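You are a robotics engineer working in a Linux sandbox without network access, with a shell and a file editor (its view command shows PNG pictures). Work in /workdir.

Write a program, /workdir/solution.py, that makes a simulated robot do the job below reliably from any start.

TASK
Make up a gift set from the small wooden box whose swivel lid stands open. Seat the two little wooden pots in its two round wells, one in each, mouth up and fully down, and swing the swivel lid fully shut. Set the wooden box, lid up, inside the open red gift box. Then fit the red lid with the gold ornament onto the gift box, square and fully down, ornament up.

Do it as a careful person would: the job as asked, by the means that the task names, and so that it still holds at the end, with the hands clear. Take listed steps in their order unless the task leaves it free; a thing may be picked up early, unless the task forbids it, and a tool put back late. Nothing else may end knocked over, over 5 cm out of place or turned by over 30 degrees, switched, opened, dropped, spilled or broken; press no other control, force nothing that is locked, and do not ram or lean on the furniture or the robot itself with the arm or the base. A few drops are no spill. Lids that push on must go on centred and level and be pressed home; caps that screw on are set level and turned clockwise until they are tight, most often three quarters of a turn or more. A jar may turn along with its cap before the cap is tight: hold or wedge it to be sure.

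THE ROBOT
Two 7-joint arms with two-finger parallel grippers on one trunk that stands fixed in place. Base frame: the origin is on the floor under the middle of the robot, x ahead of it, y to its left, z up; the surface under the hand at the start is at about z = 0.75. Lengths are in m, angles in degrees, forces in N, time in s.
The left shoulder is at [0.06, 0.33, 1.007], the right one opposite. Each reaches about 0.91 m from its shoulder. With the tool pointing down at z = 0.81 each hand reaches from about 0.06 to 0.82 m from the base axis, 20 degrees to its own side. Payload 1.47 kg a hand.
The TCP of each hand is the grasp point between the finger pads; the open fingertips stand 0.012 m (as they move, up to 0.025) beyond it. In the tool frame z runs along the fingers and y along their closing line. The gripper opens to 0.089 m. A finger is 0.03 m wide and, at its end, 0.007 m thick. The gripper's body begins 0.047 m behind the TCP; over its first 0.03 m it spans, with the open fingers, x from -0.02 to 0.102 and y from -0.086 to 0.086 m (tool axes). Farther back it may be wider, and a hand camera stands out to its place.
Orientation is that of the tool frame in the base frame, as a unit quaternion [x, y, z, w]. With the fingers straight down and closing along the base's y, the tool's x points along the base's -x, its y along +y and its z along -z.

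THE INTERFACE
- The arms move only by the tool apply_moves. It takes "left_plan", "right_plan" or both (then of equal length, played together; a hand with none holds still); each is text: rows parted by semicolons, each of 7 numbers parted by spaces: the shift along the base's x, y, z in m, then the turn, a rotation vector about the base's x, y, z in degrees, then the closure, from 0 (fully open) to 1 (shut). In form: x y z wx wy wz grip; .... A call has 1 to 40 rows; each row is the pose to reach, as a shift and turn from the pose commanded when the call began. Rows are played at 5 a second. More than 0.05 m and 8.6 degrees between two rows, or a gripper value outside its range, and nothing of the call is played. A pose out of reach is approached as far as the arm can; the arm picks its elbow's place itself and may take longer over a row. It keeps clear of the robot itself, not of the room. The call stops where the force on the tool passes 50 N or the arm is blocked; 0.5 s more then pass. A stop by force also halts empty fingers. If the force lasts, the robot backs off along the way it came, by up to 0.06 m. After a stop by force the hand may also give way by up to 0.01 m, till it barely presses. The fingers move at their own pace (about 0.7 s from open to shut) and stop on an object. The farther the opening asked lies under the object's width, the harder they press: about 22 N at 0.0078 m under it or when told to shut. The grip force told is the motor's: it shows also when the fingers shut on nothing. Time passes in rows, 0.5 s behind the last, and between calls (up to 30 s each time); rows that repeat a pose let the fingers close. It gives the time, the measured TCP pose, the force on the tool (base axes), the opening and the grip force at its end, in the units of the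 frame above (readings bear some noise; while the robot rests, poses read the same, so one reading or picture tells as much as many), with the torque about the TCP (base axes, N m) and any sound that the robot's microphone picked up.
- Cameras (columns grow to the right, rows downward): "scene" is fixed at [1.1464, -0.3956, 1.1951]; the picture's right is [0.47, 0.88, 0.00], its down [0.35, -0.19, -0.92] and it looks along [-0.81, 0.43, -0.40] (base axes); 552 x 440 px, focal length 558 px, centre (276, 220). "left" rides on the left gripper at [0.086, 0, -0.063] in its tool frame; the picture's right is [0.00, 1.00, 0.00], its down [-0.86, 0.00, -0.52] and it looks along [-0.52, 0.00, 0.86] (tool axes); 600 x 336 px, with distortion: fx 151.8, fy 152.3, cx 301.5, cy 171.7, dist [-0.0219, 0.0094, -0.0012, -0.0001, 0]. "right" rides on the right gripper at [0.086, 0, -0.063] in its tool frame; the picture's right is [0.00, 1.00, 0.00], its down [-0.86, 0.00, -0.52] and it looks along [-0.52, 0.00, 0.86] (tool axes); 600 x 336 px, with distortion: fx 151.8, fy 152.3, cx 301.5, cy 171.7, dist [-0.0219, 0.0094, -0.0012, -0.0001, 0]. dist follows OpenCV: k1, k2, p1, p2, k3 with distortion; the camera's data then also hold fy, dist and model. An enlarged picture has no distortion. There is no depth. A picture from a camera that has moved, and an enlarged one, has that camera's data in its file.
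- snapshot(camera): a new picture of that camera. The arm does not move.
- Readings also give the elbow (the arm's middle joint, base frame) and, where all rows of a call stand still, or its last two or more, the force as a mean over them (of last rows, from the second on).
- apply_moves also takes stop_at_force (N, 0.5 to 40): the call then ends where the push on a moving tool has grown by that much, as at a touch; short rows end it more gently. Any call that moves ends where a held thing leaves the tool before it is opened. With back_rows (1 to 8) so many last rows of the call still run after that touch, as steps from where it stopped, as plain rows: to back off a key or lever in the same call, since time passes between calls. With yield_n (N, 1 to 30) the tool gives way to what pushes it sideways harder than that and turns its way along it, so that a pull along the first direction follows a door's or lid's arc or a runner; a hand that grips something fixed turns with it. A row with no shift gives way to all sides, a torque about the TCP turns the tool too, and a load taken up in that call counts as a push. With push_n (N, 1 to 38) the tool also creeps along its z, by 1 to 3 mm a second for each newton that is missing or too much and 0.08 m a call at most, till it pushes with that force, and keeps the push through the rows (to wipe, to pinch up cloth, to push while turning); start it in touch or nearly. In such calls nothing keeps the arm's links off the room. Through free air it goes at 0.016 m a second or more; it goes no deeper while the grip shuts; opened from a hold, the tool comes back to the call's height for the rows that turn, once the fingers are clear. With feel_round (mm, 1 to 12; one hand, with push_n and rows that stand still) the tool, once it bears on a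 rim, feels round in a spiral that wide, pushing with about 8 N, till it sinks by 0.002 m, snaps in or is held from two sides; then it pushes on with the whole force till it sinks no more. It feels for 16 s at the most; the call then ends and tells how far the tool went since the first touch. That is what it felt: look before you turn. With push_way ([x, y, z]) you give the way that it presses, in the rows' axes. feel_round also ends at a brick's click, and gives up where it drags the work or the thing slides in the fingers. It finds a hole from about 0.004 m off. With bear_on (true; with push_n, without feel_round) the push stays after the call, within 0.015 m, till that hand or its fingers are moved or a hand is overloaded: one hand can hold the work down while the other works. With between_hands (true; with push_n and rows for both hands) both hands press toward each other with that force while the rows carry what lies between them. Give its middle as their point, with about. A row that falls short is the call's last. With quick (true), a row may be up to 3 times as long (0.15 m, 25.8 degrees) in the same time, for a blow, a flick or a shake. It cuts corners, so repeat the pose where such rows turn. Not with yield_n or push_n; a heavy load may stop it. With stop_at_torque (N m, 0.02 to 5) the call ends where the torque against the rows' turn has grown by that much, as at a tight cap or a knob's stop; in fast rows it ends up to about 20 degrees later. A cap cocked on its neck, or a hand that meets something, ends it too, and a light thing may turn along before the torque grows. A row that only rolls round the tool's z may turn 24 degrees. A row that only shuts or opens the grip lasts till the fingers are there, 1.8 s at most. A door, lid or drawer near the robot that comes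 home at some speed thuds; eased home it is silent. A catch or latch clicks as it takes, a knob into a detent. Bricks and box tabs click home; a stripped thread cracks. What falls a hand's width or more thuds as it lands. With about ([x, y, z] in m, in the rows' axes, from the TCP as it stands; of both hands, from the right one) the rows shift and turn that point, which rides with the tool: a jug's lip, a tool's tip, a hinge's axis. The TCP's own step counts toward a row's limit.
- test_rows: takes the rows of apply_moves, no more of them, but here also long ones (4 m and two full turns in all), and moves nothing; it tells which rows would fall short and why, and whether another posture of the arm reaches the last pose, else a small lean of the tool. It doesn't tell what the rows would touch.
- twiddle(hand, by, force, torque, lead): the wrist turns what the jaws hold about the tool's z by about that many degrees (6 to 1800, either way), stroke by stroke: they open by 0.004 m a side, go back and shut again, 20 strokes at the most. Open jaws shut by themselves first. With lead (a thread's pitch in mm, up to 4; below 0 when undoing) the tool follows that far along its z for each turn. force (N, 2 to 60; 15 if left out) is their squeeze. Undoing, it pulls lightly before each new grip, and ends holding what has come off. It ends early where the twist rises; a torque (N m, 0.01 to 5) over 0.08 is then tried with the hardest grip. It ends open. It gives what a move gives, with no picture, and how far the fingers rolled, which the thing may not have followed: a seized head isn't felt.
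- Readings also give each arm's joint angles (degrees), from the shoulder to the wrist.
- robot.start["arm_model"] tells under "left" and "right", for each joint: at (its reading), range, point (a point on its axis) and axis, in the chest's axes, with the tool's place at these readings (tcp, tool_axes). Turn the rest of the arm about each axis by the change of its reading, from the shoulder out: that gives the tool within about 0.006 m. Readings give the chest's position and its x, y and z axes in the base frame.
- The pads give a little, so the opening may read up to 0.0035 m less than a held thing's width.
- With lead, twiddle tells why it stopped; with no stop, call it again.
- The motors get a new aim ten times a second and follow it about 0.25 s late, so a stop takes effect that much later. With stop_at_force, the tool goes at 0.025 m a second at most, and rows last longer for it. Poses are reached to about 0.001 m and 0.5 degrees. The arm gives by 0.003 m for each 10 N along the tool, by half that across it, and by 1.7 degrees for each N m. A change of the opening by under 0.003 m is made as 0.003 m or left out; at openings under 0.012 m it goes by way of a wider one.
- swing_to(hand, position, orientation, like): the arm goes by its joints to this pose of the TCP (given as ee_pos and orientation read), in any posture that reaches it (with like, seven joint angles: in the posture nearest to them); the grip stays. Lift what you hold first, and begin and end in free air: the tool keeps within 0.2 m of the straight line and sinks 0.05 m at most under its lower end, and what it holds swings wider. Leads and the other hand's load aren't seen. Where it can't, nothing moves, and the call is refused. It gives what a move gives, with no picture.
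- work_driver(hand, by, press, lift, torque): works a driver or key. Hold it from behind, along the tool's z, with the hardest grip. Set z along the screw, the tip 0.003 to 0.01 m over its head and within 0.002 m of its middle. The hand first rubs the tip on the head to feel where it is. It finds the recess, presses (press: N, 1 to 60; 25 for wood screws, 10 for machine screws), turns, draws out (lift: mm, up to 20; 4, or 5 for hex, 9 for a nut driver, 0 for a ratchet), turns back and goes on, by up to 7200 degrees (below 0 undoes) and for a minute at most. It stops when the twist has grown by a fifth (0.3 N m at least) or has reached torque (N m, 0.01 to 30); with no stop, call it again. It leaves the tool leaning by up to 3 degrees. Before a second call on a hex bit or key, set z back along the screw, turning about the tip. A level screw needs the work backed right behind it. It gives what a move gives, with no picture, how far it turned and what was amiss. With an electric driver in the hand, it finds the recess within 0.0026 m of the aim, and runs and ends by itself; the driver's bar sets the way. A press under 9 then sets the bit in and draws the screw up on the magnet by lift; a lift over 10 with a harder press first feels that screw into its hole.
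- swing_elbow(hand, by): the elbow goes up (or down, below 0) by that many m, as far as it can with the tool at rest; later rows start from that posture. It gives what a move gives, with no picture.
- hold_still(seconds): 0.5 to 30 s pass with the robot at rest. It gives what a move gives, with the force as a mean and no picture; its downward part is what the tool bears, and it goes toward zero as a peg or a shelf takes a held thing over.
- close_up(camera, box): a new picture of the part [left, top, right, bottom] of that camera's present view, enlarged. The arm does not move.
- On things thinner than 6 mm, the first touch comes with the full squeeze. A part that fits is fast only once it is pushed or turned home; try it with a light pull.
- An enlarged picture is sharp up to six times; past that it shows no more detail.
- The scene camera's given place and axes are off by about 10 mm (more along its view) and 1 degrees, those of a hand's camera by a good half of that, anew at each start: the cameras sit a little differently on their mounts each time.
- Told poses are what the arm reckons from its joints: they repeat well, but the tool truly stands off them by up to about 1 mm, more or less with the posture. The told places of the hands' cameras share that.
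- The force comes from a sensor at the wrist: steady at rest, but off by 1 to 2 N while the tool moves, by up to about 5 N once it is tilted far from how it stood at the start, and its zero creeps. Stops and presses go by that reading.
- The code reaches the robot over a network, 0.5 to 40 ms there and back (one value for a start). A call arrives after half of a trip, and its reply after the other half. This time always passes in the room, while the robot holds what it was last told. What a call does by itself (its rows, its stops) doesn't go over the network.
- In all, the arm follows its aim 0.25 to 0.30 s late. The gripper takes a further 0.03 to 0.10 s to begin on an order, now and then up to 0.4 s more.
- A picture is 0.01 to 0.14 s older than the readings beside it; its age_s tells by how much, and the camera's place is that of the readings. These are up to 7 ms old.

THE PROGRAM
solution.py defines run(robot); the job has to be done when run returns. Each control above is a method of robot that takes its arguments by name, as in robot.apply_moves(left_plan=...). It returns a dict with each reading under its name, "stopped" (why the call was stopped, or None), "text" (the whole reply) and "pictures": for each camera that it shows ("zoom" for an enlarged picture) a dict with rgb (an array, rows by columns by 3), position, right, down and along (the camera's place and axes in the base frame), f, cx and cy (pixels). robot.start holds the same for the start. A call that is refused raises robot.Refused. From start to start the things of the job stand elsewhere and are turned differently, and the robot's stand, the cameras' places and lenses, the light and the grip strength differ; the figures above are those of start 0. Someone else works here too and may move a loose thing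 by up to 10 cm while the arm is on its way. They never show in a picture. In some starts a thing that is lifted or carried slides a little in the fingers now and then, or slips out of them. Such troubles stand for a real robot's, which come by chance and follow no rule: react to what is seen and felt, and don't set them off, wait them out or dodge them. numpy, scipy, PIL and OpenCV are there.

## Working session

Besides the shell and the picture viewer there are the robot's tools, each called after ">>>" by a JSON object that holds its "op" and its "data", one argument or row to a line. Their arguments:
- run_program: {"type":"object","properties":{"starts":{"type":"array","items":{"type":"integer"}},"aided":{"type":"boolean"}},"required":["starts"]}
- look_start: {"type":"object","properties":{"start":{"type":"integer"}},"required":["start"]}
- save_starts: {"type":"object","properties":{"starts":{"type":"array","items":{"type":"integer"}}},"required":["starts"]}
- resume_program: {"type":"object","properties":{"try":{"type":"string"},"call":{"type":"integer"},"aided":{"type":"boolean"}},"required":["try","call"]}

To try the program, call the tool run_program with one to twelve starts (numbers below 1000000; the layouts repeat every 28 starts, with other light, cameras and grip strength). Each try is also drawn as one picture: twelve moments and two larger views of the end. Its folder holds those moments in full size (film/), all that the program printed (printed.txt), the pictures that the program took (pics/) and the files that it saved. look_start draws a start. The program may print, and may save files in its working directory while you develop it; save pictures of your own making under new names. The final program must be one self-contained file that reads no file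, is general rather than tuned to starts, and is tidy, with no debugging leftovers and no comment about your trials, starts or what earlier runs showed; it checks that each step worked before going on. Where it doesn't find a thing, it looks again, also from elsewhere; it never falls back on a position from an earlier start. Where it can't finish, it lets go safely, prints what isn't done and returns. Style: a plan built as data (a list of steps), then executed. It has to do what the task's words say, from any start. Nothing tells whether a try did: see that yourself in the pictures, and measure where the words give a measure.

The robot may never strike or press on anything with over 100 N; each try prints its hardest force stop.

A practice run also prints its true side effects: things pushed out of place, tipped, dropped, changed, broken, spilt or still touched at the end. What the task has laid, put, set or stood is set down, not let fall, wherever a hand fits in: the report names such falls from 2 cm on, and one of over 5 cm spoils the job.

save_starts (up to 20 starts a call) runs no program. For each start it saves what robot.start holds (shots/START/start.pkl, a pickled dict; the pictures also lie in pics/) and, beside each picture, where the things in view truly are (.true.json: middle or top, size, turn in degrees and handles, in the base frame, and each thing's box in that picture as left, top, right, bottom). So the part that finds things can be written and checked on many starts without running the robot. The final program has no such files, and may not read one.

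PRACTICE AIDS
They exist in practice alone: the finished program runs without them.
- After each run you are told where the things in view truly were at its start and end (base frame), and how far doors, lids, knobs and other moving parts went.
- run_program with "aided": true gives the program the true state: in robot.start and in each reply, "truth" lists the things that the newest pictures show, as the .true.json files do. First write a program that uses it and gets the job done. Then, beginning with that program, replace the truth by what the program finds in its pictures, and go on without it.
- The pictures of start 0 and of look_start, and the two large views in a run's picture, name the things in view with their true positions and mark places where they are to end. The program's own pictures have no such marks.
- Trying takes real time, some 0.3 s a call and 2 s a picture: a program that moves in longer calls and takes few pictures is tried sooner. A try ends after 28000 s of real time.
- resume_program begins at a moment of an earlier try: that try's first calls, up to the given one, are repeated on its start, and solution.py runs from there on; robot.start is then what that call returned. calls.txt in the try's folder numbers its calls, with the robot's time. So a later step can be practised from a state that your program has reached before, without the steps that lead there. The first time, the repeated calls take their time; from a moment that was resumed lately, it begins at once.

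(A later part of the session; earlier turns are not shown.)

```bash
cd /workdir; cat dev/p6_task.py
```

```text
# ------------------------------------------------------------------ handling
def approach(bench, arm, plan, look, opening=None, height=CRUISE):
    """Hovers over the start of a way, looking and planning anew until its thing stays put."""
    def hover(way):
        if not way:
            raise NoWay(f"the {arm.name} hand cannot get there")
        place = above(way[0].place, arm.carry_height() if arm.load else height)
        bench.travel(arm, place, way[0].yaw, opening)

    hover(plan())
    for _ in range(4):
        look(arm)
        way = plan()
        stayed = way and distance(way[0].place, arm.aim) < 0.012
        if not stayed or abs(wrap(way[0].yaw - arm.yaw)) > 16:
            hover(way)
        if stayed:
            return way
    raise Trouble("the thing does not stay put")


def descend(arm, station):
    if distance(station.place, arm.aim) > 0.002 or abs(wrap(station.yaw - arm.yaw)) > 2:
        arm.move(above(station.place, arm.aim[2]), station.axes)
    if arm.feel(station.place, station.axes) and arm.position[2] > station.place[2] + 0.002:
        raise Trouble("the fingers met something on their way down")


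def lean_in(bench, arm, station, opening):
    """Leans the hand as at a station, clear of the stock, and brings it over that station."""
    arm.swing(np.array([min(station.place[0], bench.back - 0.13), station.place[1], HIGH]), 180)
    bench.travel(arm, above(arm.aim, CRUISE), station.yaw, opening)
    arm.move(arm.aim, station.axes)
    arm.move(above(station.place, CRUISE), station.axes)


def straighten_up(arm):
    """Ends a lean, and brings back the elbow that has swung aside for it."""
    arm.swing(above(arm.aim, HIGH), 180)


def take_along(bench, arm, way, name, width):
    """Takes a thing along a way with the leaning fingers."""
    lean_in(bench, arm, way[0], width + GAPE)
    descend(arm, way[0])
    arm.pinch(name, width)
    try:
        for station in way[1:-1]:
            arm.move(station.place, station.axes, step=0.01)
        arm.feel(way[-1].place - UP * 0.003, step=0.002, force=3)
    finally:
        arm.release()
    straighten_up(arm)


def drag(bench, arm, way):
    """Slides a thing along a way under the shut fingertips; the arm's give sets the pressure."""
    lean_in(bench, arm, way[0], 0.0)
    if not arm.feel(way[0].place - UP * 0.016, step=0.003, force=3):
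        raise Trouble("there is nothing under the fingers")
    depths = [0.004, *[0.008] * 21, 0.004, 0]
    shares = np.clip(np.linspace(-0.1, 1.1, len(depths)), 0, 1)
    arm.follow([(arm.aim + share * (way[-1].place - way[0].place) - UP * depth, arm.aim_axes)
                for share, depth in zip(shares, depths)])
    straighten_up(arm)


def draw_out(bench, arm, shape):
    """Brings a thing that cannot be lifted where it stands into the open."""
    pose = bench.pots[0] if shape is Pot else bench.case if shape is Case else bench.cover
    for width in {Pot: [2 * POT_RADIUS], Case: [CASE[1], 0], Cover: [0]}[shape]:
        way = way_to_draw(bench, arm, shape, pose, width)
        if way:
            break
    else:
        raise NoWay(f"the {arm.name} hand cannot get at the {NAMES[shape]}")
    if width:
        take_along(bench, arm, way, NAMES[shape], width)
    else:
        drag(bench, arm, way)
    pose[:2] += (way[-1].place - way[0].place)[:2]


def reach_for(bench, arm, shape, *approach_with):
    """Approaches a thing in order to grip it, drawing it out first if there is no way to it."""
    for _ in range(2):
        try:
            return approach(bench, arm, *approach_with)
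        except NoWay:
            draw_out(bench, arm, shape)
    return approach(bench, arm, *approach_with)


def stand_load(arm, station):
    """Lowers what is held onto a station and lets go; tells whether it got down there."""
    arm.move(above(station.place, arm.aim[2]), station.axes)
    if not arm.feel(station.place + UP * 0.008):
        arm.feel(station.place - UP * 0.006, step=0.0015, force=3)
    if 0.003 < arm.position[2] - station.place[2] < 0.034:
        # What has tipped in the fingers comes level as it is pressed on.
        arm.feel(station.place - UP * 0.003, step=0.002, force=9)
    if arm.position[2] > station.place[2] + 0.016:
        return False
    arm.release()
    arm.rise(CRUISE)
    return True


def put_aside(bench, arm, suits=lambda spot: True):
    """Stands what the hand holds on a free place that suits, near where it came from."""
    held, origin = arm.held()[0], arm.taken_from[:2]
    if arm.holds(NAMES[Pot]):
        tilt = 90 - 90 * round(held.axes[2, 2])
        shape, pose = Pot, Pot.standing(origin, TABLE, yaw_of(held.axes), tilt)
    elif arm.holds(NAMES[Case]):
        shape, pose = Case, np.array([*origin, TABLE, yaw_of(held.axes), bench.case[4]])
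        bench.case = pose
    else:
        shape, pose = Cover, np.array([*origin, TABLE + COVER[2], yaw_of(held.axes), 0, 0])
    taken = []
    for spot in free_places(bench, shape, pose, (0, -30, 30, -60, 60)):
        way = way_to_stand(arm, shape.blocks(spot)[0], bench.obstacles(pose))
        if way and all(distance(spot, other) > 0.08 for other in taken) and suits(spot):
            bench.travel(arm, above(way[0].place, arm.carry_height()), way[0].yaw)
            if stand_load(arm, way[0]):
                return spot
            taken.append(spot)
        if len(taken) == 3:
            break
    raise Trouble(f"there is no free place for the {arm.load.name}")


def let_go(bench, arm):
    """Lowers what the hand holds onto whatever is under it."""
    for _ in range(5):
        with suppress(Trouble):
            arm.feel(above(arm.aim, TABLE))
            break
    arm.release()


def hand_over(bench, arm):
    """Stands what the hand holds where the other hand reaches it too."""
    put_aside(bench, arm, lambda spot: all(
        other.spare_reach(above(spot, COVER_CRUISE)) > 0.02 for other in (bench.left, bench.right)))


# ------------------------------------------------------------------- surveys
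def calibrate(bench, arm):
    """Finds how the camera sits on the hand from views of the gift box from several sides."""
    for overviews in bench.overviews(arm):
        # Until the mount is known, the box may seem to float or lean.
        gift = best_of(overviews, lambda view: search_red(view, Gift, WORK_AREA, lifts=(0.002,)))
        if gift is None:
            continue
        views = []
        for dx, dy, height, wrist in ((-0.03, 0.07, 0.19, 200), (-0.07, 0.0, 0.17, 145),
                                      (0.0, 0.05, 0.20, 85), (0.02, -0.04, 0.18, 60),
                                      (-0.03, 0.0, 0.15, 25)):
            arm.swing(above(gift[:2] + (dx, dy * arm.side), TABLE + height), wrist)
            views.append(arm.close_up(Gift.blocks(gift), 0.03))
        guesses = [np.array([*gift[:2], TABLE + GIFT[2], gift[3] + quarter, 0, 0])
                   for quarter in (0, 90)]
        found = max((fit(views, Gift, guess, [0, 1, 3], 0.024, calibrate=True)
                     for guess in guesses), key=merit)
        if found.share > 0.8:
            bench.gift, arm.mount, arm.calibrated = found.pose, found.mount, True
            return
    raise Trouble("the gift box is not to be made out")


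def survey_wooden_things(bench, arm):
    """Looks over the table for the boxes and the pots that are still loose."""
    handled, lid, filled = bench.case is not None, None, 0
    for views in bench.overviews(arm):
        bench.front, bench.back = table_limits(views)
        gift, bench.cover = (best_of(views, lambda view: search_red(view, shape, WORK_AREA))
                             for shape in (Gift, Cover))
        if gift is None:
            continue
        bench.gift, bench.pots = gift, []
        if len(bench.seated) == 2 and find_leaning_case(bench, arm):
            return
        table = np.array([[bench.front - 0.09, -0.70], [bench.back + 0.03, 0.35]])
        floors = [(views, table, TABLE)]
        if handled:
            arm.swing(above(gift, HIGH), 25)
            inside = arm.close_up(Gift.blocks(gift), 0.01)
            floors.append(([inside], around(gift, 0.11), TABLE + GIFT_FLOOR))
        case = find_case(bench, arm, floors)
        if case is None:
            continue
        bench.case = case
        if handled:
            filled = inspect_case(bench, arm)
        lid = Case.blocks(bench.case)[1]
        for floor in floors + [(views, around(lid.centre, 0.07), lid.world(UP * lid.half)[2])]:
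            if bench.lacks_pot():
                gather_pots(bench, arm, *floor)
        if not bench.lacks_pot():
            return
    if filled > len(bench.seated):
        raise Trouble("a pot lies askew or mouth down in its well")
    if lid is None or bench.sought_under_lid:
        raise Trouble("the gift box, the wooden box or a pot is nowhere to be seen")
    # The one place out of sight is under the open lid; a pot there gets the box moved aside.
    bench.pots.insert(0, Pot.standing(lid.centre, TABLE))
    bench.sought_under_lid = True


def find_leaning_case(bench, arm):
    """Notes the wooden box if it lies on the gift box's rim, and tells whether it does."""
    views = []
    for dx, dy, wrist in ((0, -0.19, 25), (0, -0.04, 25), (-0.02, -0.19, 100), (-0.04, 0, 160)):
        arm.swing(above(bench.gift[:2] + (dx, dy), HIGH), wrist)
        views.append(arm.close_up(Gift.blocks(bench.gift), 0.08))
    found = search_leaning_case(views, bench.gift_walls())
    bench.leaning_case = found.pose if found else None
    return bool(found)


def find_case(bench, arm, floors):
    screens = bench.screens(arm, bench.case)
    for views, area, foot in floors[::-1]:
        case = best_of(views, lambda view: search_case(view, area, screens, foot))
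        if case is not None and bench.in_gift(case) == (foot > TABLE):
            return case
    return None


def gather_pots(bench, arm, views, area, foot):
    """Notes the pots that the views show; a doubtful one is looked at from above first."""
    def is_new(pot):
        return (bench.front < pot[0] < bench.back and Case.blocks(bench.case)[0].gap(pot[:3]) > 0
                and bench.in_gift(pot) == (foot == TABLE + GIFT_FLOOR)
                and all(distance(pot, other) > 1.5 * POT_RADIUS for other in bench.pots + refuted))

    finds = [(merit(found) / np.linalg.norm(found.pose[:3] - view.eye), found)
             for view in views for found in search_pots(view, area, bench.screens(arm), foot, 0.2)]
    refuted = []
    for _, found in sorted(finds, key=lambda pair: -pair[0]):
        if not bench.lacks_pot() or len(refuted) > 3 or not is_new(found.pose):
            continue
        sure = [found]
        if found.share < 0.87 or found.count < 36:
            x, y = found.pose[:2]
            arm.swing(np.array([min(x + 0.04, bench.back - 0.08), y, HIGH]), 25)
            sure = search_pots(arm.close_up(Pot.blocks(found.pose), 0.03), around(found.pose, 0.05),
                               bench.screens(arm), foot)
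        if sure and is_new(sure[0].pose):
            bench.pots.append(sure[0].pose)
        else:
            refuted.append(found.pose)


def survey_red_things(bench, arm):
    """Looks for the gift box and for its lid, which may lie on the rim and hide it."""
    for views in bench.overviews(arm):
        gift, cover = (best_of(views, lambda view: search_red(view, shape, WORK_AREA))
                       for shape in (Gift, Cover))
        if gift is None or cover is None or distance(gift, cover) < GIFT[1]:
            gift = bench.gift
            cover = best_of(views, lambda view: search_red(view, Cover, around(gift, 0.28),
                                                           lifts=(0.005, 0.02, 0.04)))
        if cover is not None:
            bench.gift, bench.cover = gift, cover
            return
    raise Trouble("the red lid is nowhere to be seen")


# ------------------------------------------------------------------ the pots
def pick_pot(bench, arm, near_wrist=None):
    def plan():
        return way_to_pot(arm, bench.pots[0], bench.obstacles(bench.pots[0]), near_wrist)

    tilt = bench.pots[0][4]
    way = reach_for(bench, arm, Pot, plan, bench.look_at_pot, pot_width(bench.pots[0]) + GAPE)
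    if bench.pots[0][4] != tilt:
        return
    descend(arm, way[0])
    pot = bench.pots.pop(0)
    if Pot.foot(pot) < TABLE + 0.001:
        arm.gauge(TABLE)
    arm.pick_up(NAMES[Pot], pot_width(pot), Pot.blocks(pot))


def turn_pot_over(bench, arm):
    """Turns a fallen pot by a quarter: from its mouth onto its edge, or from there upright."""
    def toppled(pot):
        return Pot.standing(pot[:2] - 0.024 * heading(pot[3]), Pot.foot(pot))

    def plan(pot):
        obstacles = bench.obstacles(pot)
        if pot[4] == 180:
            return way_to_upend(arm, pot, obstacles)
        roomy = (toppled(pot)[0] > bench.front + 0.03
                 and clearance(skin(Pot.blocks(toppled(pot))), obstacles) > 0)
        return way_to_topple(arm, pot, obstacles) if roomy else None

    approach(bench, arm, lambda: way_over(bench, arm, bench.pots[0]), bench.look_at_pot, OPENING)
    bench.look_at_pot(arm)
    pot = bench.pots[0]
    if pot[4] == 0:
        return
    way = plan(pot)
    if not way:
        pick_pot(bench, arm)
        if arm.load:
            bench.pots.insert(0, put_aside(bench, arm, plan))
    elif pot[4] == 90:
        topple(bench, arm, way)
        bench.pots[0] = toppled(pot)
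    else:
        take_along(bench, arm, way, NAMES[Pot], 2 * POT_RADIUS)
        bench.pots[0] = Pot.standing(pot, Pot.foot(pot), way[0].yaw, 90)


def topple(bench, arm, way):
    bench.travel(arm, above(way[0].place, CRUISE), way[0].yaw, 0.0)
    descend(arm, way[0])
    arm.feel(way[1].place)
    arm.rise(CRUISE)


def sight_pot_and_well(bench, arm):
    """Measures, in one picture, the wooden box and how the pot sits in the fingers."""
    view = arm.close_up(Case.blocks(bench.case)[:1] + arm.held(), 0.008)
    guesses = [np.array([*(arm.held()[0].centre + arm.axes @ (x, 0, z)), 0, 0])
               for x, z in product((0, -0.005, 0.005), (0, 0.004))]
    pot = max((fit([view], WholePot, guess, [0, 1, 2], 0.003) for guess in guesses), key=merit)
    if pot.share < 0.55:
        raise Trouble("the pot does not sit level between the fingers")
    arm.hold(NAMES[Pot], 2 * POT_RADIUS, Pot.blocks(pot.pose))
    case = fit([view], Case, bench.case, [0, 1, 3], 0.005, bench.screens(arm, bench.case))
    if case.share > 0.5 and case.count > 40 and distance(case.pose, bench.case) < 0.006:
        bench.case = case.pose
    else:
        arm.rise(arm.carry_height())
        bench.look_at_case(arm)


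def seat_pot(bench, arm, index):
    def plan():
        return way_to_well(arm, bench.case, index, bench.obstacles(bench.case))

    def over_well(gap):
        return above(Case.well(bench.case, index) - station.axes @ arm.load.blocks[0].centre,
                     station.place[2] + gap)

    if not bench.pots:
        raise Trouble("no loose pot is known")
    make_room(bench, arm)
    bench.pots.sort(key=lambda pot: not way_to_pot(arm, pot, bench.obstacles(pot)))
    way = plan()
    for _ in range(8):
        if bench.pots[0][4]:
            turn_pot_over(bench, arm)
        else:
            pick_pot(bench, arm, arm.wrist(way[0].place, way[0].yaw) if way else None)
        if arm.load:
            break
    else:
        raise Trouble("a pot cannot be stood mouth up")
    station = approach(bench, arm, plan, partial(sight_pot_and_well, bench))[0]
    for _ in range(3):
        if arm.feel(over_well(0.008), station.axes):
            raise Trouble("the pot met something above its well")
        sight_pot_and_well(bench, arm)
        if distance(over_well(0), arm.aim) > 0.012:
            raise Trouble("the wooden box has been moved")
        if distance(over_well(0), arm.aim) < 0.002:
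            break
    arm.feel(over_well(0), station.axes, step=0.002, force=3)
    if arm.position[2] > over_well(0.003)[2]:
        raise Trouble("the pot does not enter its well")
    arm.release(0.007)
    press_into_well(bench, arm, index)
    if index not in bench.seated:
        raise Trouble("the pot does not stand mouth up on the floor of its well")


def press_into_well(bench, arm, index):
    """Levels a pot in a well with the shut fingertips and checks it; tells if one is there."""
    well = Case.well(bench.case, index) + UP * fingertip(0)
    seated = well[2] - CASE[2] + WELL_FLOOR + POT_HEIGHT
    arm.rise(well[2] + 0.016)
    arm.opening = 0.0
    arm.move(above(well, arm.aim[2]))
    axes = arm.aim_axes
    for twist in (25, -25, 25, -25, 0):
        arm.feel(above(well, seated - 0.006), axes, step=0.002, force=5)
        if arm.position[2] < seated + 0.001 or not twist:
            break
        angles = twist * np.sin(np.linspace(0, 2 * np.pi, 24))
        arm.play([(arm.aim, about_z(angle) @ axes) for angle in angles], push_n=4)
        arm.move(above(well, arm.position[2] + 0.005), axes)
    filled, down = arm.position[2] > seated - 0.004, arm.position[2] < seated + 0.0025
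    arm.rise(CRUISE)
    arm.set_opening(CASE[1] + GAPE)
    view = arm.close_up(Case.blocks(bench.case)[:1], 0.012)
    bench.look_at_case(arm, view, free=(0, 1, 3))
    bench.seated.discard(index)
    if filled and down and is_seated(view, bench.case, index):
        bench.seated.add(index)
    return filled


def study_case(bench, arm):
    approach(bench, arm, lambda: way_over(bench, arm, bench.case), bench.look_at_case,
             CASE[1] + GAPE)


def inspect_case(bench, arm):
    """Looks at the wooden box from nearby and, if it is open, counts the wells that hold a pot."""
    study_case(bench, arm)
    filled = 0
    for index in (0, 1):
        way = way_to_well(arm, bench.case, index, bench.obstacles(bench.case))
        if way and bench.case[4] > 80:
            bench.travel(arm, above(way[0].place, CRUISE), way[0].yaw)
            filled += press_into_well(bench, arm, index)
    return filled


# ------------------------------------------------------------ the wooden box
def pick_case(bench, arm, near_wrist):
    def look(arm):
        was_shut = bench.is_shut()
        bench.look_at_case(arm)
        if was_shut and not bench.is_shut():
            raise Trouble("the swivel lid stands ajar")

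    way = reach_for(bench, arm, Case,
                    lambda: way_to_case(arm, bench.case, bench.obstacles(bench.case), near_wrist),
                    look, CASE[1] + GAPE)
    descend(arm, way[0])
    arm.pick_up(NAMES[Case], CASE[1], Case.blocks(bench.case))


def pick_leaning_case(bench, arm):
    whole = LeaningCase.blocks(bench.leaning_case)[0]
    body = Block(whole.world(-UP * SWIVEL[2] / 2), whole.axes, CASE / 2)
    # The wider opening leaves room for a lid that has come ajar.
    for opening in (CASE[1] + 2 * GAPE, CASE[1] + GAPE):
        way = way_to_leaning_case(arm, body, opening, bench.obstacles(bench.case))
        if way:
            break
    else:
        raise NoWay(f"the {arm.name} hand cannot get at the wooden box on the rim")
    hover, grip = way
    arm.swing(above(hover.place, HIGH), arm.wrist(hover.place, hover.yaw))
    arm.opening = opening
    arm.move(hover.place, hover.axes)
    if arm.feel(grip.place, grip.axes) and np.linalg.norm(arm.position - grip.place) > 0.004:
        raise Trouble("the fingers met something on their way down")
    bench.leaning_case = None
    arm.pick_up(NAMES[Case], CASE[1], [body, whole])


def make_room(bench, arm):
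    """Brings the wooden box elsewhere if it or its lid is too close to something."""
    for _ in range(3):
        if is_workable(bench, arm, bench.case):
            return
        if way_to_case(arm, bench.case, bench.obstacles(bench.case)):
            pick_case(bench, arm, near_wrist=180)
            bench.case = put_aside(bench, arm, partial(is_workable, bench, arm, margin=0.003))
            bench.look_at_case(arm)
        elif way_to_case(arm, bench.case, bench.obstacles(bench.case, *bench.pots)):
            return  # Only pots are in the way, and they are about to be taken.
        else:
            draw_out(bench, arm, Case)
            study_case(bench, arm)


def shut_case(bench, arm):
    make_room(bench, arm)
    way = approach(bench, arm, lambda: way_to_shut(arm, bench.case, bench.obstacles(bench.case)),
                   bench.look_at_case, SWIVEL[1] + GAPE)
    descend(arm, way[0])
    arm.pinch("swivel lid", SWIVEL[1])
    try:
        # The box would turn along with its lid if it were not pressed onto the table.
        arm.play([(station.place, station.axes) for station in way[:1] * 3 + way], push_n=5)
    finally:
        arm.set_opening(SWIVEL[1] + GAPE)
    arm.rise(CRUISE)
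    arm.set_opening(OPENING)
    bench.case = np.array([*bench.case[:4], 0])
    bench.look_at_case(arm)


def pack_case(bench, arm):
    # A wooden box that has dropped in is set down afresh, wherever the fingers fit round it.
    bench.case_set_down = False
    if bench.leaning_case is not None:
        pick_leaning_case(bench, arm)
    elif not bench.in_gift(bench.case) or way_to_case(arm, bench.case, bench.obstacles(bench.case)):
        pick_case(bench, arm, near_wrist=140)
    else:
        bench.case_set_down = True
        return
    way = way_into_gift(bench, arm)
    if way and not bench.in_gift(arm.aim):
        # It crosses the rim end first: should it fall there sideways, it would tumble over.
        before = above(way[0].place[:2] + 0.135 * entry_side(bench, arm), arm.carry_height())
        bench.travel(arm, arm.within_reach(before), way[0].yaw)
    station = approach(bench, arm, lambda: way_into_gift(bench, arm), bench.look_at_gift)[0]
    body = arm.load.blocks[0]
    if not stand_load(arm, station):
        raise Trouble("the wooden box met something on its way down")
    bench.case_set_down = True
    bench.case = np.array([*(station.place + station.axes @ body.centre)[:2], TABLE + GIFT_FLOOR,
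                           yaw_of(station.axes @ body.axes), 0])
    arm.opening = OPENING
    arm.rise(HIGH)
    view = arm.close_up(Gift.blocks(bench.gift), 0.015)
    bench.look_at_gift(arm, view)
    bench.look_at_case(arm, view)
    if not bench.in_gift(bench.case):
        raise Trouble("the wooden box does not stand in the gift box")


# --------------------------------------------------------------- the red lid
def pose_of(block):
    """The pose of a cuboid as the Gift and Cover shapes take it."""
    yaw = yaw_of(block.axes)
    return np.array([*block.world(UP * block.half), yaw,
                     *turn_vector(block.axes @ about_z(-yaw))[:2]])


def sight_cover_and_gift(bench, arm):
    """Measures, in one picture, the gift box and how its lid sits in the fingers."""
    view = arm.close_up(arm.held() + Gift.blocks(bench.gift), 0.01)
    cover = fit_red(view, Cover, pose_of(arm.held()[0]), (0.004, 0.014), pinned=arm.axes[:, 1])
    if not cover:
        raise Trouble("the red lid is not to be made out in the hand")
    arm.hold(NAMES[Cover], KNOB_WIDTH, Cover.blocks(cover.pose))
    if np.hypot(*cover.pose[4:]) > 12:
        raise Trouble("the red lid hangs askew in the fingers")
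    bench.look_at_gift(arm, view)


def fit_cover(bench, arm):
    def home():
        """The lid's cuboid when it is fully down, turned the way round that suits the wrist."""
        yaw = yaw_of(downward(covering_yaw(arm, bench.gift)) @ arm.load.blocks[0].axes)
        top = above(bench.gift, TABLE + GIFT[2] + COVER_SHEET)
        return Cover.blocks(np.array([*top, yaw + wrap(bench.gift[3] - yaw, 180), 0, 0]))[0]

    def plan():
        """A hover from where the camera sees the rim past the lid."""
        goal = Station.of(*arm.pose_for(home()))
        way = [Station(above(goal.place[:2] + 0.034 * heading(goal.yaw), COVER_CRUISE), goal.yaw),
               goal._replace(place=above(goal.place, COVER_CRUISE))]
        return way if all(arm.reaches(*station) for station in way) else None

    way = reach_for(bench, arm, Cover, lambda: way_to_cover(bench, arm), bench.look_at_cover,
                    KNOB_WIDTH + GAPE, bench.cover[2] + 0.085)
    if bench.is_covered():
        return
    descend(arm, way[0])
    arm.pinch(NAMES[Cover], KNOB_WIDTH)
    # The fingers have drawn the knob midway between them.
    across = arm.axes[:2, 1]
    bench.cover[:2] -= across * (across @ (bench.cover[:2] - arm.position[:2]))
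    if bench.cover[2] == TABLE + COVER[2]:
        bench.look_at_cover(arm)
    cover, bench.cover = bench.cover, None
    arm.pick_up(NAMES[Cover], KNOB_WIDTH, Cover.blocks(cover))
    for hook in (False, True, True, True):
        approach(bench, arm, plan, partial(sight_cover_and_gift, bench))
        goal = home()
        if lower_cover(arm, goal, hook):
            break
    else:
        raise Trouble("the red lid does not go over the rim")
    arm.feel(arm.aim - UP * 0.008, step=0.001, force=8)
    arm.release(0.016)
    arm.rise(COVER_CRUISE)
    bench.cover = pose_of(goal)
    bench.look_at_cover(arm)


def lower_cover(arm, home, hook):
    """Lowers the lid over the rim, if asked by hooking one corner first; tells if it is down."""
    depth = COVER[2] - COVER_SHEET
    corner = home.axes @ (*np.sign(home.local(SHOULDER[arm.name])[:2]), 0)

    def pose(lift, shift=0.0, tilt=0.0):
        axes = turn(tilt * np.cross(UP, unit(corner))) @ home.axes
        mouth = home.centre + UP * (lift - COVER[2] / 2) + shift * corner
        return arm.pose_for(Block(mouth + axes[:, 2] * COVER[2] / 2, axes, home.half))

    if hook:
        arm.move(*pose(depth + 0.012, 0.003, 3))
        stations = [(depth + 0.0015, 0.003, 3), (depth + 0.0015, -0.003, 3),
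                    (depth + 0.0015, -0.002, 3), (depth - 0.004, -0.002), (0.006, -0.002),
                    (-0.004, -0.002)]
    else:
        arm.move(*pose(depth + 0.008))
        stations = [(depth - 0.004,), (0.006,), (-0.004,)]
    for station in stations:
        if arm.feel(*pose(*station), step=0.003 if station[0] == 0.006 else 0.0012, force=3):
            break
    return arm.position[2] < pose(0.008)[0][2]
```

```bash
cd /workdir; cat dev/p3_search.py; cat dev/p7_plan.py; cat dev/p9_debug.py
```

```text
# ----------------------------------------------------------------- searching
WORK_AREA = np.array([[0.28, -0.40], [0.86, 0.62]])
BASE_FRAME = Block(np.zeros(3), np.eye(3), np.zeros(3))


def around(place, radius):
    return np.array([place[:2] - radius, place[:2] + radius])


def plan_view(view, area, height, pitch, frame=BASE_FRAME):
    """A grid at one height in a frame, the colours seen there and which of them are in sight."""
    x, y = np.meshgrid(*(np.arange(lo, hi, pitch) for lo, hi in area.T), indexing="ij")
    grid = frame.world(np.stack([x, y, np.full_like(x, height)], -1))
    return grid, view.sample(view.project(grid)), view.shows(grid)


def sweep(view, area, height, tones, edges, yaws, count, pitch=0.002, frame=BASE_FRAME):
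    """The places and yaws at which a flat outline best lies on the picture's edges."""
    grid, rgb, shown = plan_view(view, area, height, pitch, frame)
    tone = cv2.GaussianBlur(rgb @ tones.sum(0).astype(np.float32), (0, 0), 0.7)
    fall = -np.array(np.gradient(tone))
    fall *= shown / (np.hypot(*fall) + 8)
    half = int(np.linalg.norm(edges[0], axis=1).max() / pitch) + 2
    best, best_yaw = np.full(tone.shape, -1.0), np.zeros(tone.shape)
    for yaw in yaws:
        points, normals = (part @ about_z(yaw)[:2, :2].T for part in edges)
        kernel = np.zeros((2 * half + 1, 2 * half + 1, 2), np.float32)
        np.add.at(kernel, tuple(np.round(points / pitch).astype(int).T + half), normals)
        score = sum(cv2.filter2D(fall[i], -1, kernel[..., i], borderType=cv2.BORDER_CONSTANT)
                    for i in (0, 1)) / len(points)
        best_yaw[score > best] = yaw
        best = np.maximum(best, score)
    peaks = []
    while len(peaks) < count and best.max() > 0.1:
        cell = np.unravel_index(best.argmax(), best.shape)
        peaks.append((grid[cell], best_yaw[cell]))
        best[np.linalg.norm(grid - grid[cell], axis=-1) < 5 * pitch] = -1
    return peaks


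def glance(view, shape, pose):
    """A quick measure of how well an outline lies on the picture's edges."""
    edge = shape.outline(pose, view.eye)
    inner, outer = (view.sample(view.project(edge.points + by * edge.outward * (1, 1, 0)))
                    for by in (-0.003, 0.003))
    fall = (inner - outer) @ shape.tones.sum(0)
    return float((edge.weight * fall / (np.abs(fall) + 20)).sum())


def merit(found):
    return found.count * found.share ** 2


def red_share(view, points, screens=()):
    colours = view.colours(points, screens)
    return is_red(colours).mean() if len(colours) > 3 else np.nan


def looks_wooden(view, points, screens=()):
    colours = view.colours(points, screens)
    if len(colours) < 4:
        return False
    red, green, blue = np.median(colours, 0)
    return green > 60 and 0.85 * green < red < 1.45 * green and blue < 1.02 * green


def fit_red(view, shape, guess, reaches, screens=(), quarters=(0, 90), pinned=(0, 0, 0)):
    """The gift box or the red lid near a guess, or None; off the table it may be tilted."""
    free = [0, 1, 3] if guess[2] == TABLE + shape.size[2] else range(6)
    found = max((fit([view], shape, guess + (0, 0, 0, quarter, 0, 0), free, reach, screens, pinned)
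                 for quarter, reach in product(quarters, reaches)), key=merit)
    return found if found.share > 0.8 and found.count >= 24 else None


def has_right_top(view, shape, pose, screens):
    """Tells the pale inside of the gift box from the red top of its lid."""
    block = shape.blocks(pose)[0]
    if shape is Cover:
        rings = np.vstack([circle(24) * 0.7, circle(24) * 0.9])
        return red_share(view, block.world((rings + UP) * block.half), screens) > 0.95
    face = np.array(list(product(np.linspace(-0.9, 0.9, 9), np.linspace(-0.9, 0.9, 9), [1])))
    return red_share(view, block.world(face * block.half), screens) < 0.78


def search_red(view, shape, area, screens=(), lifts=(0.0,)):
    peaks = [peak for lift in lifts
             for peak in sweep(view, area, TABLE + shape.size[2] + lift, RED_TONES,
                               top_edges(shape.size), range(0, 180, 3), 8, pitch=0.004)]
    fits = [fit_red(view, shape, np.array([*place, yaw, 0, 0]), [0.010], screens)
            for place, yaw in peaks]
    fits = [found for found in fits if found and has_right_top(view, shape, found.pose, screens)]
    return max(fits, key=merit, default=None)


def case_shape(foot):
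    return Case if foot == TABLE else BoxedCase


def shut_or_ajar(view, found, screens, free):
    """The lid alone looks much like the shut box, which may yet peep out at either end."""
    foot, lid = found.pose[2], Case.blocks(found.pose)[1]
    shape, guesses, odds = case_shape(foot), [found.pose], 0.97
    for half in (0, 180):
        poses = [Case.under_lid(lid.centre, foot, yaw_of(lid.axes) + half, angle)
                 for angle in range(5, 136, 3)]
        guesses += [*poses[:5:2], max(poses[6:], key=partial(glance, view, shape))]
    ajar = max((fit([view], shape, pose, free, 0.005, screens) for pose in guesses), key=merit)
    if shape is BoxedCase:
        # Edges of the lining may pass for the box, so here ajar has to fit clearly better.
        shut = Case.under_lid(lid.centre, foot, yaw_of(lid.axes), 0)
        found, odds = fit([view], shape, shut, (0, 1, 3), 0.003, screens), 1.08
    is_sound = ajar.share > min(0.9, found.share + 0.03)
    return ajar if is_sound and ajar.pose[4] > 3 and merit(ajar) > odds * merit(found) else found


def fit_case(view, guess, reach, screens=(), free=(0, 1, 3, 4)):
    """The wooden box near a guess, or None."""
    shape = case_shape(guess[2])
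    found = fit([view], shape, guess, free, reach, screens)
    if found.share > 0.55 and found.pose[4] < (20 if shape is BoxedCase else 5):
        found = shut_or_ajar(view, found, screens, free)
    body, lid = Case.blocks(found.pose)
    ledges = np.array(list(product((-0.9, 0, 0.9), (-0.8, 0.8), [1])))
    tops = np.vstack([lid.world((circle(16) * 0.7 + UP) * lid.half),
                      body.world(ledges * body.half)])
    good = found.share > 0.66 and found.count >= 60 and -5 < found.pose[4] < 140
    return found if good and (found.count > 130 or looks_wooden(view, tops, screens)) else None


def search_case(view, area, screens=(), foot=TABLE):
    shape, ring = case_shape(foot), circle(40)[:, :2]
    points, normals = top_edges(CASE)
    body = (np.vstack([points, *(ring * WELL_RADIUS + (x, 0) for x in WELLS)]),
            np.vstack([normals, -ring, -ring]))
    yaws, angles, guesses = range(0, 180, 5), range(0, 136, 3), []
    for place, yaw in sweep(view, area, foot + CASE[2], shape.tones, body, yaws, 3):
        guesses.append([np.array([*place[:2], foot, yaw + half, angle])
                        for half, angle in product((0, 180), angles)])
    for place, yaw in sweep(view, area, foot + CASE[2] + SWIVEL[2], shape.tones,
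                            top_edges(SWIVEL), yaws, 3):
        guesses.append([Case.under_lid(place, foot, yaw + half, angle)
                        for half, angle in product((0, 180), angles)])
    # Each group begins with the lid shut, which leaves too little of the box to judge at a glance.
    fits = [fit_case(view, guess, 0.006, screens) for group in guesses
            for guess in (group[0], max(group, key=partial(glance, view, shape)))]
    return max(filter(None, fits), key=merit, default=None)


def search_leaning_case(views, walls):
    """The shut wooden box on one of these walls, level or sloping to either side, or None."""
    def rests_on_rim(pose):
        return (pose[2] > TABLE + GIFT[2] + 0.003
                and abs(clearance(skin(walls, 0.004), LeaningCase.blocks(pose))) < 0.005)

    screens, fits = [wall.grown(0.002) for wall in walls], []
    for wall, slope in product(walls, (-43, -34, -25, 0, 25, 34, 43)):
        tilt = slope * wall.axes[:, wall.half.argmax()]
        ramp = wall._replace(centre=wall.world(UP * wall.half), axes=turn(tilt))
        for view in sorted(views, key=lambda view: unit(ramp.local(view.eye))[2])[-2:]:
            peaks = sweep(view, around(np.zeros(2), 0.13), LeaningCase.size[2], WOOD_TONES[:1],
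                          top_edges(SWIVEL), range(0, 180, 5), 2, frame=ramp)
            fits += [fit(views, LeaningCase, np.array([*place, yaw, *tilt[:2]]), range(6), 0.010,
                         screens) for place, yaw in peaks]
    return max((found for found in fits
                if found.share > 0.72 and found.count > 150 and rests_on_rim(found.pose)),
               key=merit, default=None)


def shows_mouth(view, pot, screens=()):
    """Whether the pot is dark where this pose has its mouth."""
    inside, rim = (pot[:3] + (circle(16) * k * POT_MOUTH + UP * POT_HEIGHT / 2) @ Pot.axes(pot).T
                   for k in (0.7, 1.2))
    if pot[4] == 90:
        # On edge the bottom lies in shade too, but only the mouth has a sharp rim.
        inside, rim = (view.sample(view.project(points)).sum(1) for points in (inside, rim))
        return np.mean(inside < 0.69 * rim) > 0.15
    body = pot[:3] + 0.75 * (Pot.outline(pot, view.eye).points - pot[:3])
    inside, body = (view.colours(points, screens).sum(1) for points in (inside, body))
    return min(len(inside), len(body)) > 4 and np.median(inside) < 0.87 * np.percentile(body, 80)


def fit_pot(view, place, foot, reach, screens=(), doubt=0.0):
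    """A pot that stands near a place, whichever way up, or None; doubt admits poorer fits."""
    shape = Pot if foot < TABLE + 0.001 else WholePot
    for yaw, tilt in [(0, 0), *product(range(0, 360, 72), [90])]:
        found = fit([view], shape, Pot.standing(place, foot, yaw, tilt),
                    [0, 1, 3] if tilt == 90 else [0, 1], reach, screens)
        pot = found.pose
        body = pot[:3] + 0.75 * (Pot.outline(pot, view.eye).points - pot[:3])
        share, count = (0.85 - doubt, 30) if tilt else (0.7 - doubt, 14)
        if found.share > share and found.count >= count and looks_wooden(view, body, screens):
            if Pot.axes(pot)[:, 2] @ (view.eye - pot[:3]) < 0:
                pot = Pot.flipped(pot)
            return found._replace(pose=pot if shows_mouth(view, pot, screens) else Pot.flipped(pot))
    return None


def search_pots(view, area, screens=(), foot=TABLE, doubt=0.0):
    ring = circle(48)[:, :2]
    belly, mouth = (ring * POT_RADIUS, ring), (ring * POT_MOUTH, -ring)
    on_edge = ring * (0.010, POT_RADIUS), ring
    peaks = (sweep(view, area, foot + POT_HEIGHT / 2, WOOD_TONES, belly, [0], 10)
             + sweep(view, area, foot + POT_RADIUS, WOOD_TONES, on_edge, range(0, 180, 45), 4)
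             + sweep(view, area, foot + POT_HEIGHT, WOOD_TONES, mouth, [0], 6))
    fits = [fit_pot(view, place, foot, 0.005, screens, doubt) for place, _ in peaks]
    return sorted(filter(None, fits), key=merit, reverse=True)


def is_seated(view, case, index):
    """Whether a pot shows its mouth level, just as high as on the floor of this well."""
    well = Case.well(case, index)
    for nudge in [np.zeros(3), *0.002 * circle(4)]:
        found = fit([view], Mouth, Pot.standing(well + nudge, case[2] + WELL_FLOOR), [0, 1], 0.003)
        top = found.pose[:3] + UP * POT_HEIGHT / 2
        inside, rim = (view.colours(top + circle(24) * POT_MOUTH * k).sum(1) for k in (0.75, 1.2))
        if (found.share > 0.7 and distance(top, well) < WELL_RADIUS - POT_RADIUS + 0.0015
                and min(len(inside), len(rim)) > 4 and np.median(inside) < 0.9 * np.median(rim)):
            return True
    return False


def table_limits(views):
    """The x of the table's pale front edge and of the foot of the stacked parcels."""
    area, pitch = np.array([[0.28, -0.45], [0.95, 0.25]]), 0.002
    plans = [plan_view(view, area, TABLE, pitch) for view in views]
    rgb, shown = (np.concatenate([plan[i] for plan in plans], 1) for i in (1, 2))
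    x = plans[0][0][:, 0, 0]
    tone = rgb @ WOOD_TONES.sum(0)
    rise = np.clip(tone[3:] - tone[:-3], 0, 80) * shown[3:] * shown[:-3]
    blue = (is_blue(rgb) & shown).sum(1) > 0.04 / pitch
    front = x[1 + rise[x[3:] < 0.6].sum(1).argmax()]
    return front, x[blue & (x > front + 0.2)].min(initial=WORK_AREA[1, 0]) - 0.004


# ------------------------------------------------------------------ the plan
# survey finds the things that the action needs; done tells whether the step holds.
Step = namedtuple("Step", "title hand survey action done")
ATTEMPTS = 7
PLAN = [
    Step("seat a pot in the well by the pin", "right", survey_wooden_things,
         partial(seat_pot, index=0), partial(Bench.has_pot, index=0)),
    Step("seat a pot in the other well", "right", survey_wooden_things,
         partial(seat_pot, index=1), partial(Bench.has_pot, index=1)),
    Step("swing the swivel lid shut", "right", survey_wooden_things, shut_case, Bench.is_shut),
    Step("set the wooden box in the gift box", "right", survey_wooden_things,
         pack_case, Bench.is_packed),
    Step("fit the red lid on the gift box", "left", survey_red_things, fit_cover, Bench.is_covered),
]


def ready_arm(bench, name, swapped=False):
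    arm = bench.take_arm(name, swapped)
    if not arm.calibrated:
        calibrate(bench, arm)
    return arm


def attempt(bench, title, action):
    """Does an action; returns the trouble that ended it, or None."""
    try:
        action()
    except (Trouble, bench.robot.Refused) as trouble:
        print(f"{title}: {trouble}")
        return trouble
    return None


def empty_hands(bench, for_other_hand):
    means = [hand_over] * for_other_hand + [put_aside, let_go]
    for arm, action in product((bench.left, bench.right), means):
        if arm.load:
            attempt(bench, f"set down the {arm.load.name}", partial(action, bench, arm))


def execute(bench, plan):
    """Works at the first step that does not hold, until all do; returns the steps left undone."""
    attempts, surveyed, swapped = Counter(), None, False
    while True:
        first = next((i for i, step in enumerate(plan) if not step.done(bench)), None)
        if first is None and surveyed:
            return []
        step = plan[-1 if first is None else first]
        if attempts[step.title] >= ATTEMPTS:
            return plan[plan.index(step):]
        if surveyed is step.survey:
            trouble = attempt(bench, step.title,
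                              lambda: step.action(bench, ready_arm(bench, step.hand, swapped)))
            attempts[step.title] += 1
            swapped = isinstance(trouble, NoWay) and not swapped
            empty_hands(bench, isinstance(trouble, NoWay))
            if not trouble:
                continue
        trouble = attempt(bench, step.title,
                          lambda: step.survey(bench, ready_arm(bench, step.hand)))
        attempts[step.title] += 3 * bool(trouble)
        surveyed = None if trouble else step.survey


def run(robot):
    bench = Bench(robot)
    undone = execute(bench, PLAN)
    for arm in (bench.left, bench.right):
        attempt(bench, f"withdraw the {arm.name} hand", arm.park)
    print("Not done: " + "; ".join(step.title for step in undone) if undone
          else "The gift set is made up.")


# ---- practice wrapper
import pickle, traceback, time as _time
_run = run
INJECT={}
class _Spy:
    def __init__(s, r):
        s._r=r; s.start=r.start; s.Refused=r.Refused; s.log=[]; s.f=open('trace.txt','w'); s.n=0; s.tr={}
        s.rng=np.random.default_rng(int(np.asarray(r.start['pictures']['left']['rgb']).sum())); s.left=dict(INJECT)
    def inject(s,st,kw):
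        h='left' if 'left_plan' in kw else 'right'; a=getattr(_B[0],h)
        if st[-2:]!=['approach','travel'] or not a.load or not s.left.get(a.load.name): return None
        rows=[r.split() for r in kw[h+'_plan'].split(';')]
        if np.linalg.norm(np.array(rows[-1][:2],float))<.05: return None
        s.left[a.load.name]-=1; f=s.rng.uniform(.45,1); R=np.array(rows,float); g=R[0,6]; R0=np.vstack([[0]*6+[g],R]); x=f*len(R)
        T=[*range(1,int(x)+1),x]; R=np.array([[np.interp(t,range(len(R0)),c) for c in R0.T] for t in T]); o=R[-1].copy(); o[6]=max(g-.25,0)
        P=lambda R:'; '.join(' '.join('%.5f'%v for v in r) for r in R)
        s._r.apply_moves(**{h+'_plan':P([*R,o,o])}); rep=dict(s._r.apply_moves(**{h+'_plan':P([[0]*6+[g]]*2)})); s.n+=2
        rep['stopped']='injected'; rep['text']+='\nINJECTED left the tool'; return rep
    def __getattr__(s, name):
        def call(**kw):
            st=[f.name for f in traceback.extract_stack()[:-1]]; st=[n for n in st[st.index('run')+2:] if n not in('execute','attempt','<lambda>','play','follow','ready_arm','hover')]
            rep=s.inject(st,kw) if INJECT and name=='apply_moves' else None
            if rep is None: rep=getattr(s._r,name)(**kw); s.n+=1
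            h=kw.get('hand') or kw.get('camera') or ('left' if 'left_plan' in kw else 'right')
            if rep.get('pictures'):
                a=getattr(_B[0],h); b=_B[0]
                s.log.append(dict(n=s.n,st=st,hand=h,pic=list(rep['pictures'].values())[0],truth=rep.get('truth'),pos=a.position,axes=a.axes,width=a.width,mount=a.mount,cal=a.calibrated,held=[tuple(x) for x in a.held()],gift=b.gift,cover=b.cover,case=b.case,pots=list(b.pots),front=b.front,back=b.back))
                print(s.n,name,'>'.join(st),file=s.f)
                for t in rep.get('truth') or []:
                    if t['name'] in('wooden pot','swivel lid','filled wooden box','red gift box lid','red gift box') and 'centre' in t and t['centre'][0]<0.8:
                        k=(t['name'],tuple(t['centre']),t.get('yaw'),t.get('tilt'),t.get('now'))
                        if k not in s.tr: s.tr[k]=1; print('      T',*k,'rel',np.round((t['centre']-a.position)@a.axes*1e3,1) if a.load else '',file=s.f)
            else:
                snd=[l[:90] for l in rep['text'].split('\n') if not l.startswith(('left_','right_','chest','clock','left joints','right joints'))]
                print(s.n,rep['clock'],'>'.join(st),rep[h+'_ee_pos'],'yaw %.1f'%yaw_of(Rotation.from_quat(rep[h+'_orientation']).as_matrix()),'w',rep[h+'_width'],'j3/7',rep[h+'_joint angles'][2],rep[h+'_joint angles'][6],*snd,file=s.f)
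            s.f.flush(); return rep
        return call
_B=[]
DRAW=0
if DRAW:
    _rf=reach_for; _done=set()
    def reach_for(bench,arm,shape,*a):
        pose=bench.pots[0] if shape is Pot else bench.case if shape is Case else bench.cover
        k=(shape,len(bench.seated))
        if k not in _done and pose[0]>bench.front+(.22 if shape is Cover else .16) and k!=(Case,0):
            _done.add(k); b=bench.back
            if shape is not Cover: bench.back=max(skin(shape.blocks(pose))[:,0].max()+.002,pose[0]+.025)
            print('forced draw',NAMES[shape])
            try:
                draw_out(bench,arm,shape)
            except NoWay: print('no way')
            finally: bench.back=b
        return _rf(bench,arm,shape,*a)
    _mr=make_room
    def make_room(bench,arm):
        if 'first' not in _done:
            _done.add('first'); study_case(bench,arm); b=bench.back; bench.back=max(skin(Case.blocks(bench.case))[:,0].max()+.002,bench.case[0]+.025); print('forced open draw')
            try: draw_out(bench,arm,Case)
            except NoWay: print('no way')
            finally: bench.back=b
            study_case(bench,arm)
        _mr(bench,arm)
def run(robot):
    global fit
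    spy=_Spy(robot); init=Bench.__init__; f0=fit
    def i2(self,r): _B.append(self); init(self,r)
    Bench.__init__=i2
    def f2(views,shape,pose,*a,**k):
        o=f0(views,shape,pose,*a,**k)
        if not any(f.name.startswith(('search','is_seated')) for f in traceback.extract_stack()) and (shape not in(Mouth,WholePot) or o.share<.8):
            print('      fit',shape.__name__,np.round(o.pose[:3],4),np.round(o.pose[3:],1),'%.2f'%o.share,o.count,'d',np.round((o.pose-pose)[:3]*1e3,1),np.round(o.mount,4) if k.get('calibrate') else '',file=spy.f)
        return o
    fit=f2
    try: _run(spy)
    finally:
        spy.f.close(); pickle.dump(spy.log,open('log.pkl','wb')); print('cpu %.0f'%_time.process_time())
```

>>> {"op": "run_program", "data": {
  "starts": [115,113],
  "aided": true
}}

```text
start 115: the program ran to its end; ended at 980 s after 450 calls; force stops 0; side effects: none; picture: runs/053_start115/film.png
truly, at the start (base frame, m): wooden pot middle [0.557, -0.217, 0.758], turned 87.0 degrees; pin end well top [0.658, -0.198, 0.752], turned -51.0 degrees; wooden pot middle [0.447, 0.125, 0.758], turned 27.0 degrees; free end well top [0.686, -0.234, 0.752], turned -51.0 degrees; swivel lid middle [0.628, -0.144, 0.78], turned to 120.0 degrees (shut 0.0, open 135.0); filled wooden box middle [0.672, -0.216, 0.763], turned -51.0 degrees; red gift box top [0.62, 0.08, 0.753], turned 90.0 degrees; red gift box lid middle [0.523, 0.308, 0.777], turned -85.0 degrees; red gift box middle [0.62, 0.08, 0.77], turned 90.0 degrees; wrapped parcel middle [0.816, -0.237, 0.868], turned 93.0 degrees
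truly, at the end (base frame, m): wooden pot middle [0.511, -0.073, 0.761], turned 51.0 degrees; pin end well top [0.51, -0.075, 0.752], turned -2.0 degrees; wooden pot middle [0.559, -0.077, 0.761], turned 105.0 degrees; free end well top [0.556, -0.077, 0.752], turned -2.0 degrees; swivel lid middle [0.45, -0.063, 0.78], turned to 119.5 degrees (shut 0.0, open 135.0); filled wooden box middle [0.533, -0.076, 0.763], turned -2.0 degrees; red gift box top [0.62, 0.08, 0.753], turned 90.0 degrees; red gift box lid middle [0.523, 0.308, 0.777], turned -85.0 degrees; cut sheet of wrapping foil middle [0.53, -0.7, 0.75], its own corners [[0.624, -0.775, 0.751], [0.616, -0.615, 0.751], [0.436, -0.625, 0.75], [0.445, -0.784, 0.75]], 100% lying open
truly, parts that move: swivel lid turns from 0 (shut) to 135 (open) degrees: 120 at the start, 119.3 to 120 on the way, 119.5 at the end; swivel lid turns from 0 (shut) to 135 (open) degrees: 120 at the start, 120 to 120 on the way, 120 at the end; swivel lid turns from 0 (shut) to 135 (open) degrees: 0 at the start, 0 to 0 on the way, 0 at the end; swivel lid turns from 0 (shut) to 135 (open) degrees: -0 at the start, -0 to -0 on the way, -0 at the end; swivel lid turns from 0 (shut) to 135 (open) degrees: 0 at the start, 0 to 0 on the way, 0 at the end; swivel lid turns from 0 (shut) to 135 (open) degrees: 119.5 at the start, 119.5 to 119.5 on the way, 119.5 at the end; swivel lid turns from 0 (shut) to 135 (open) degrees: -0 at the start, -0 to -0 on the way, -0 at the end; swivel lid turns from 0 (shut) to 135 (open) degrees: 0 at the start, 0 to 0 on the way, 0 at the end
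seat a pot in the well by the pin: the right hand cannot get at the wooden box
seat a pot in the other well: the pot does not stand mouth up on the floor of its well
seat a pot in the other well: a pot lies askew or mouth down in its well
seat a pot in the well by the pin: a pot lies askew or mouth down in its well
seat a pot in the other well: a pot lies askew or mouth down in its well
Not done: seat a pot in the other well; swing the swivel lid shut; set the wooden box in the gift box; fit the red lid on the gift box
cpu 343

start 113: the program ran to its end; ended at 304 s after 187 calls; force stops 0; side effects: none; picture: runs/053_start113/film.png
truly, at the start (base frame, m): wooden pot middle [0.512, -0.313, 0.758], turned -160.0 degrees; pin end well top [0.49, -0.234, 0.752], turned 149.0 degrees; wooden pot middle [0.592, -0.335, 0.758], turned -48.0 degrees; free end well top [0.451, -0.21, 0.752], turned 149.0 degrees; swivel lid middle [0.537, -0.274, 0.78], turned to 120.0 degrees (shut 0.0, open 135.0); filled wooden box middle [0.47, -0.222, 0.763], turned 149.0 degrees; red gift box top [0.62, 0.03, 0.753], turned 90.0 degrees; red gift box lid middle [0.547, 0.37, 0.777], turned -122.0 degrees; red gift box middle [0.62, 0.03, 0.77], turned 90.0 degrees; wrapped parcel middle [0.816, -0.287, 0.868], turned 93.0 degrees
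truly, at the end (base frame, m): pin end well top [0.619, 0.054, 0.756], turned -89.0 degrees; free end well top [0.619, 0.008, 0.756], turned -89.0 degrees; swivel lid middle [0.619, 0.031, 0.784], turned to 0.0 degrees (shut 0.0, open 135.0); filled wooden box middle [0.619, 0.031, 0.767], turned -89.0 degrees; red gift box top [0.619, 0.03, 0.753], turned 90.0 degrees; red gift box lid middle [0.618, 0.03, 0.783], turned -90.0 degrees; cut sheet of wrapping foil middle [0.53, -0.75, 0.75], its own corners [[0.624, -0.825, 0.751], [0.616, -0.665, 0.751], [0.436, -0.675, 0.75], [0.445, -0.834, 0.75]], 100% lying open
truly, parts that move: swivel lid turns from 0 (shut) to 135 (open) degrees: 120 at the start, -0 to 120.4 on the way, 0 at the end; swivel lid turns from 0 (shut) to 135 (open) degrees: 120 at the start, 120 to 120 on the way, 120 at the end; swivel lid turns from 0 (shut) to 135 (open) degrees: 0 at the start, 0 to 0 on the way, 0 at the end; swivel lid turns from 0 (shut) to 135 (open) degrees: 119.9 at the start, 119.9 to 119.9 on the way, 119.9 at the end
seat a pot in the other well: the pot slipped out of the fingers
The gift set is made up.
cpu 33
```

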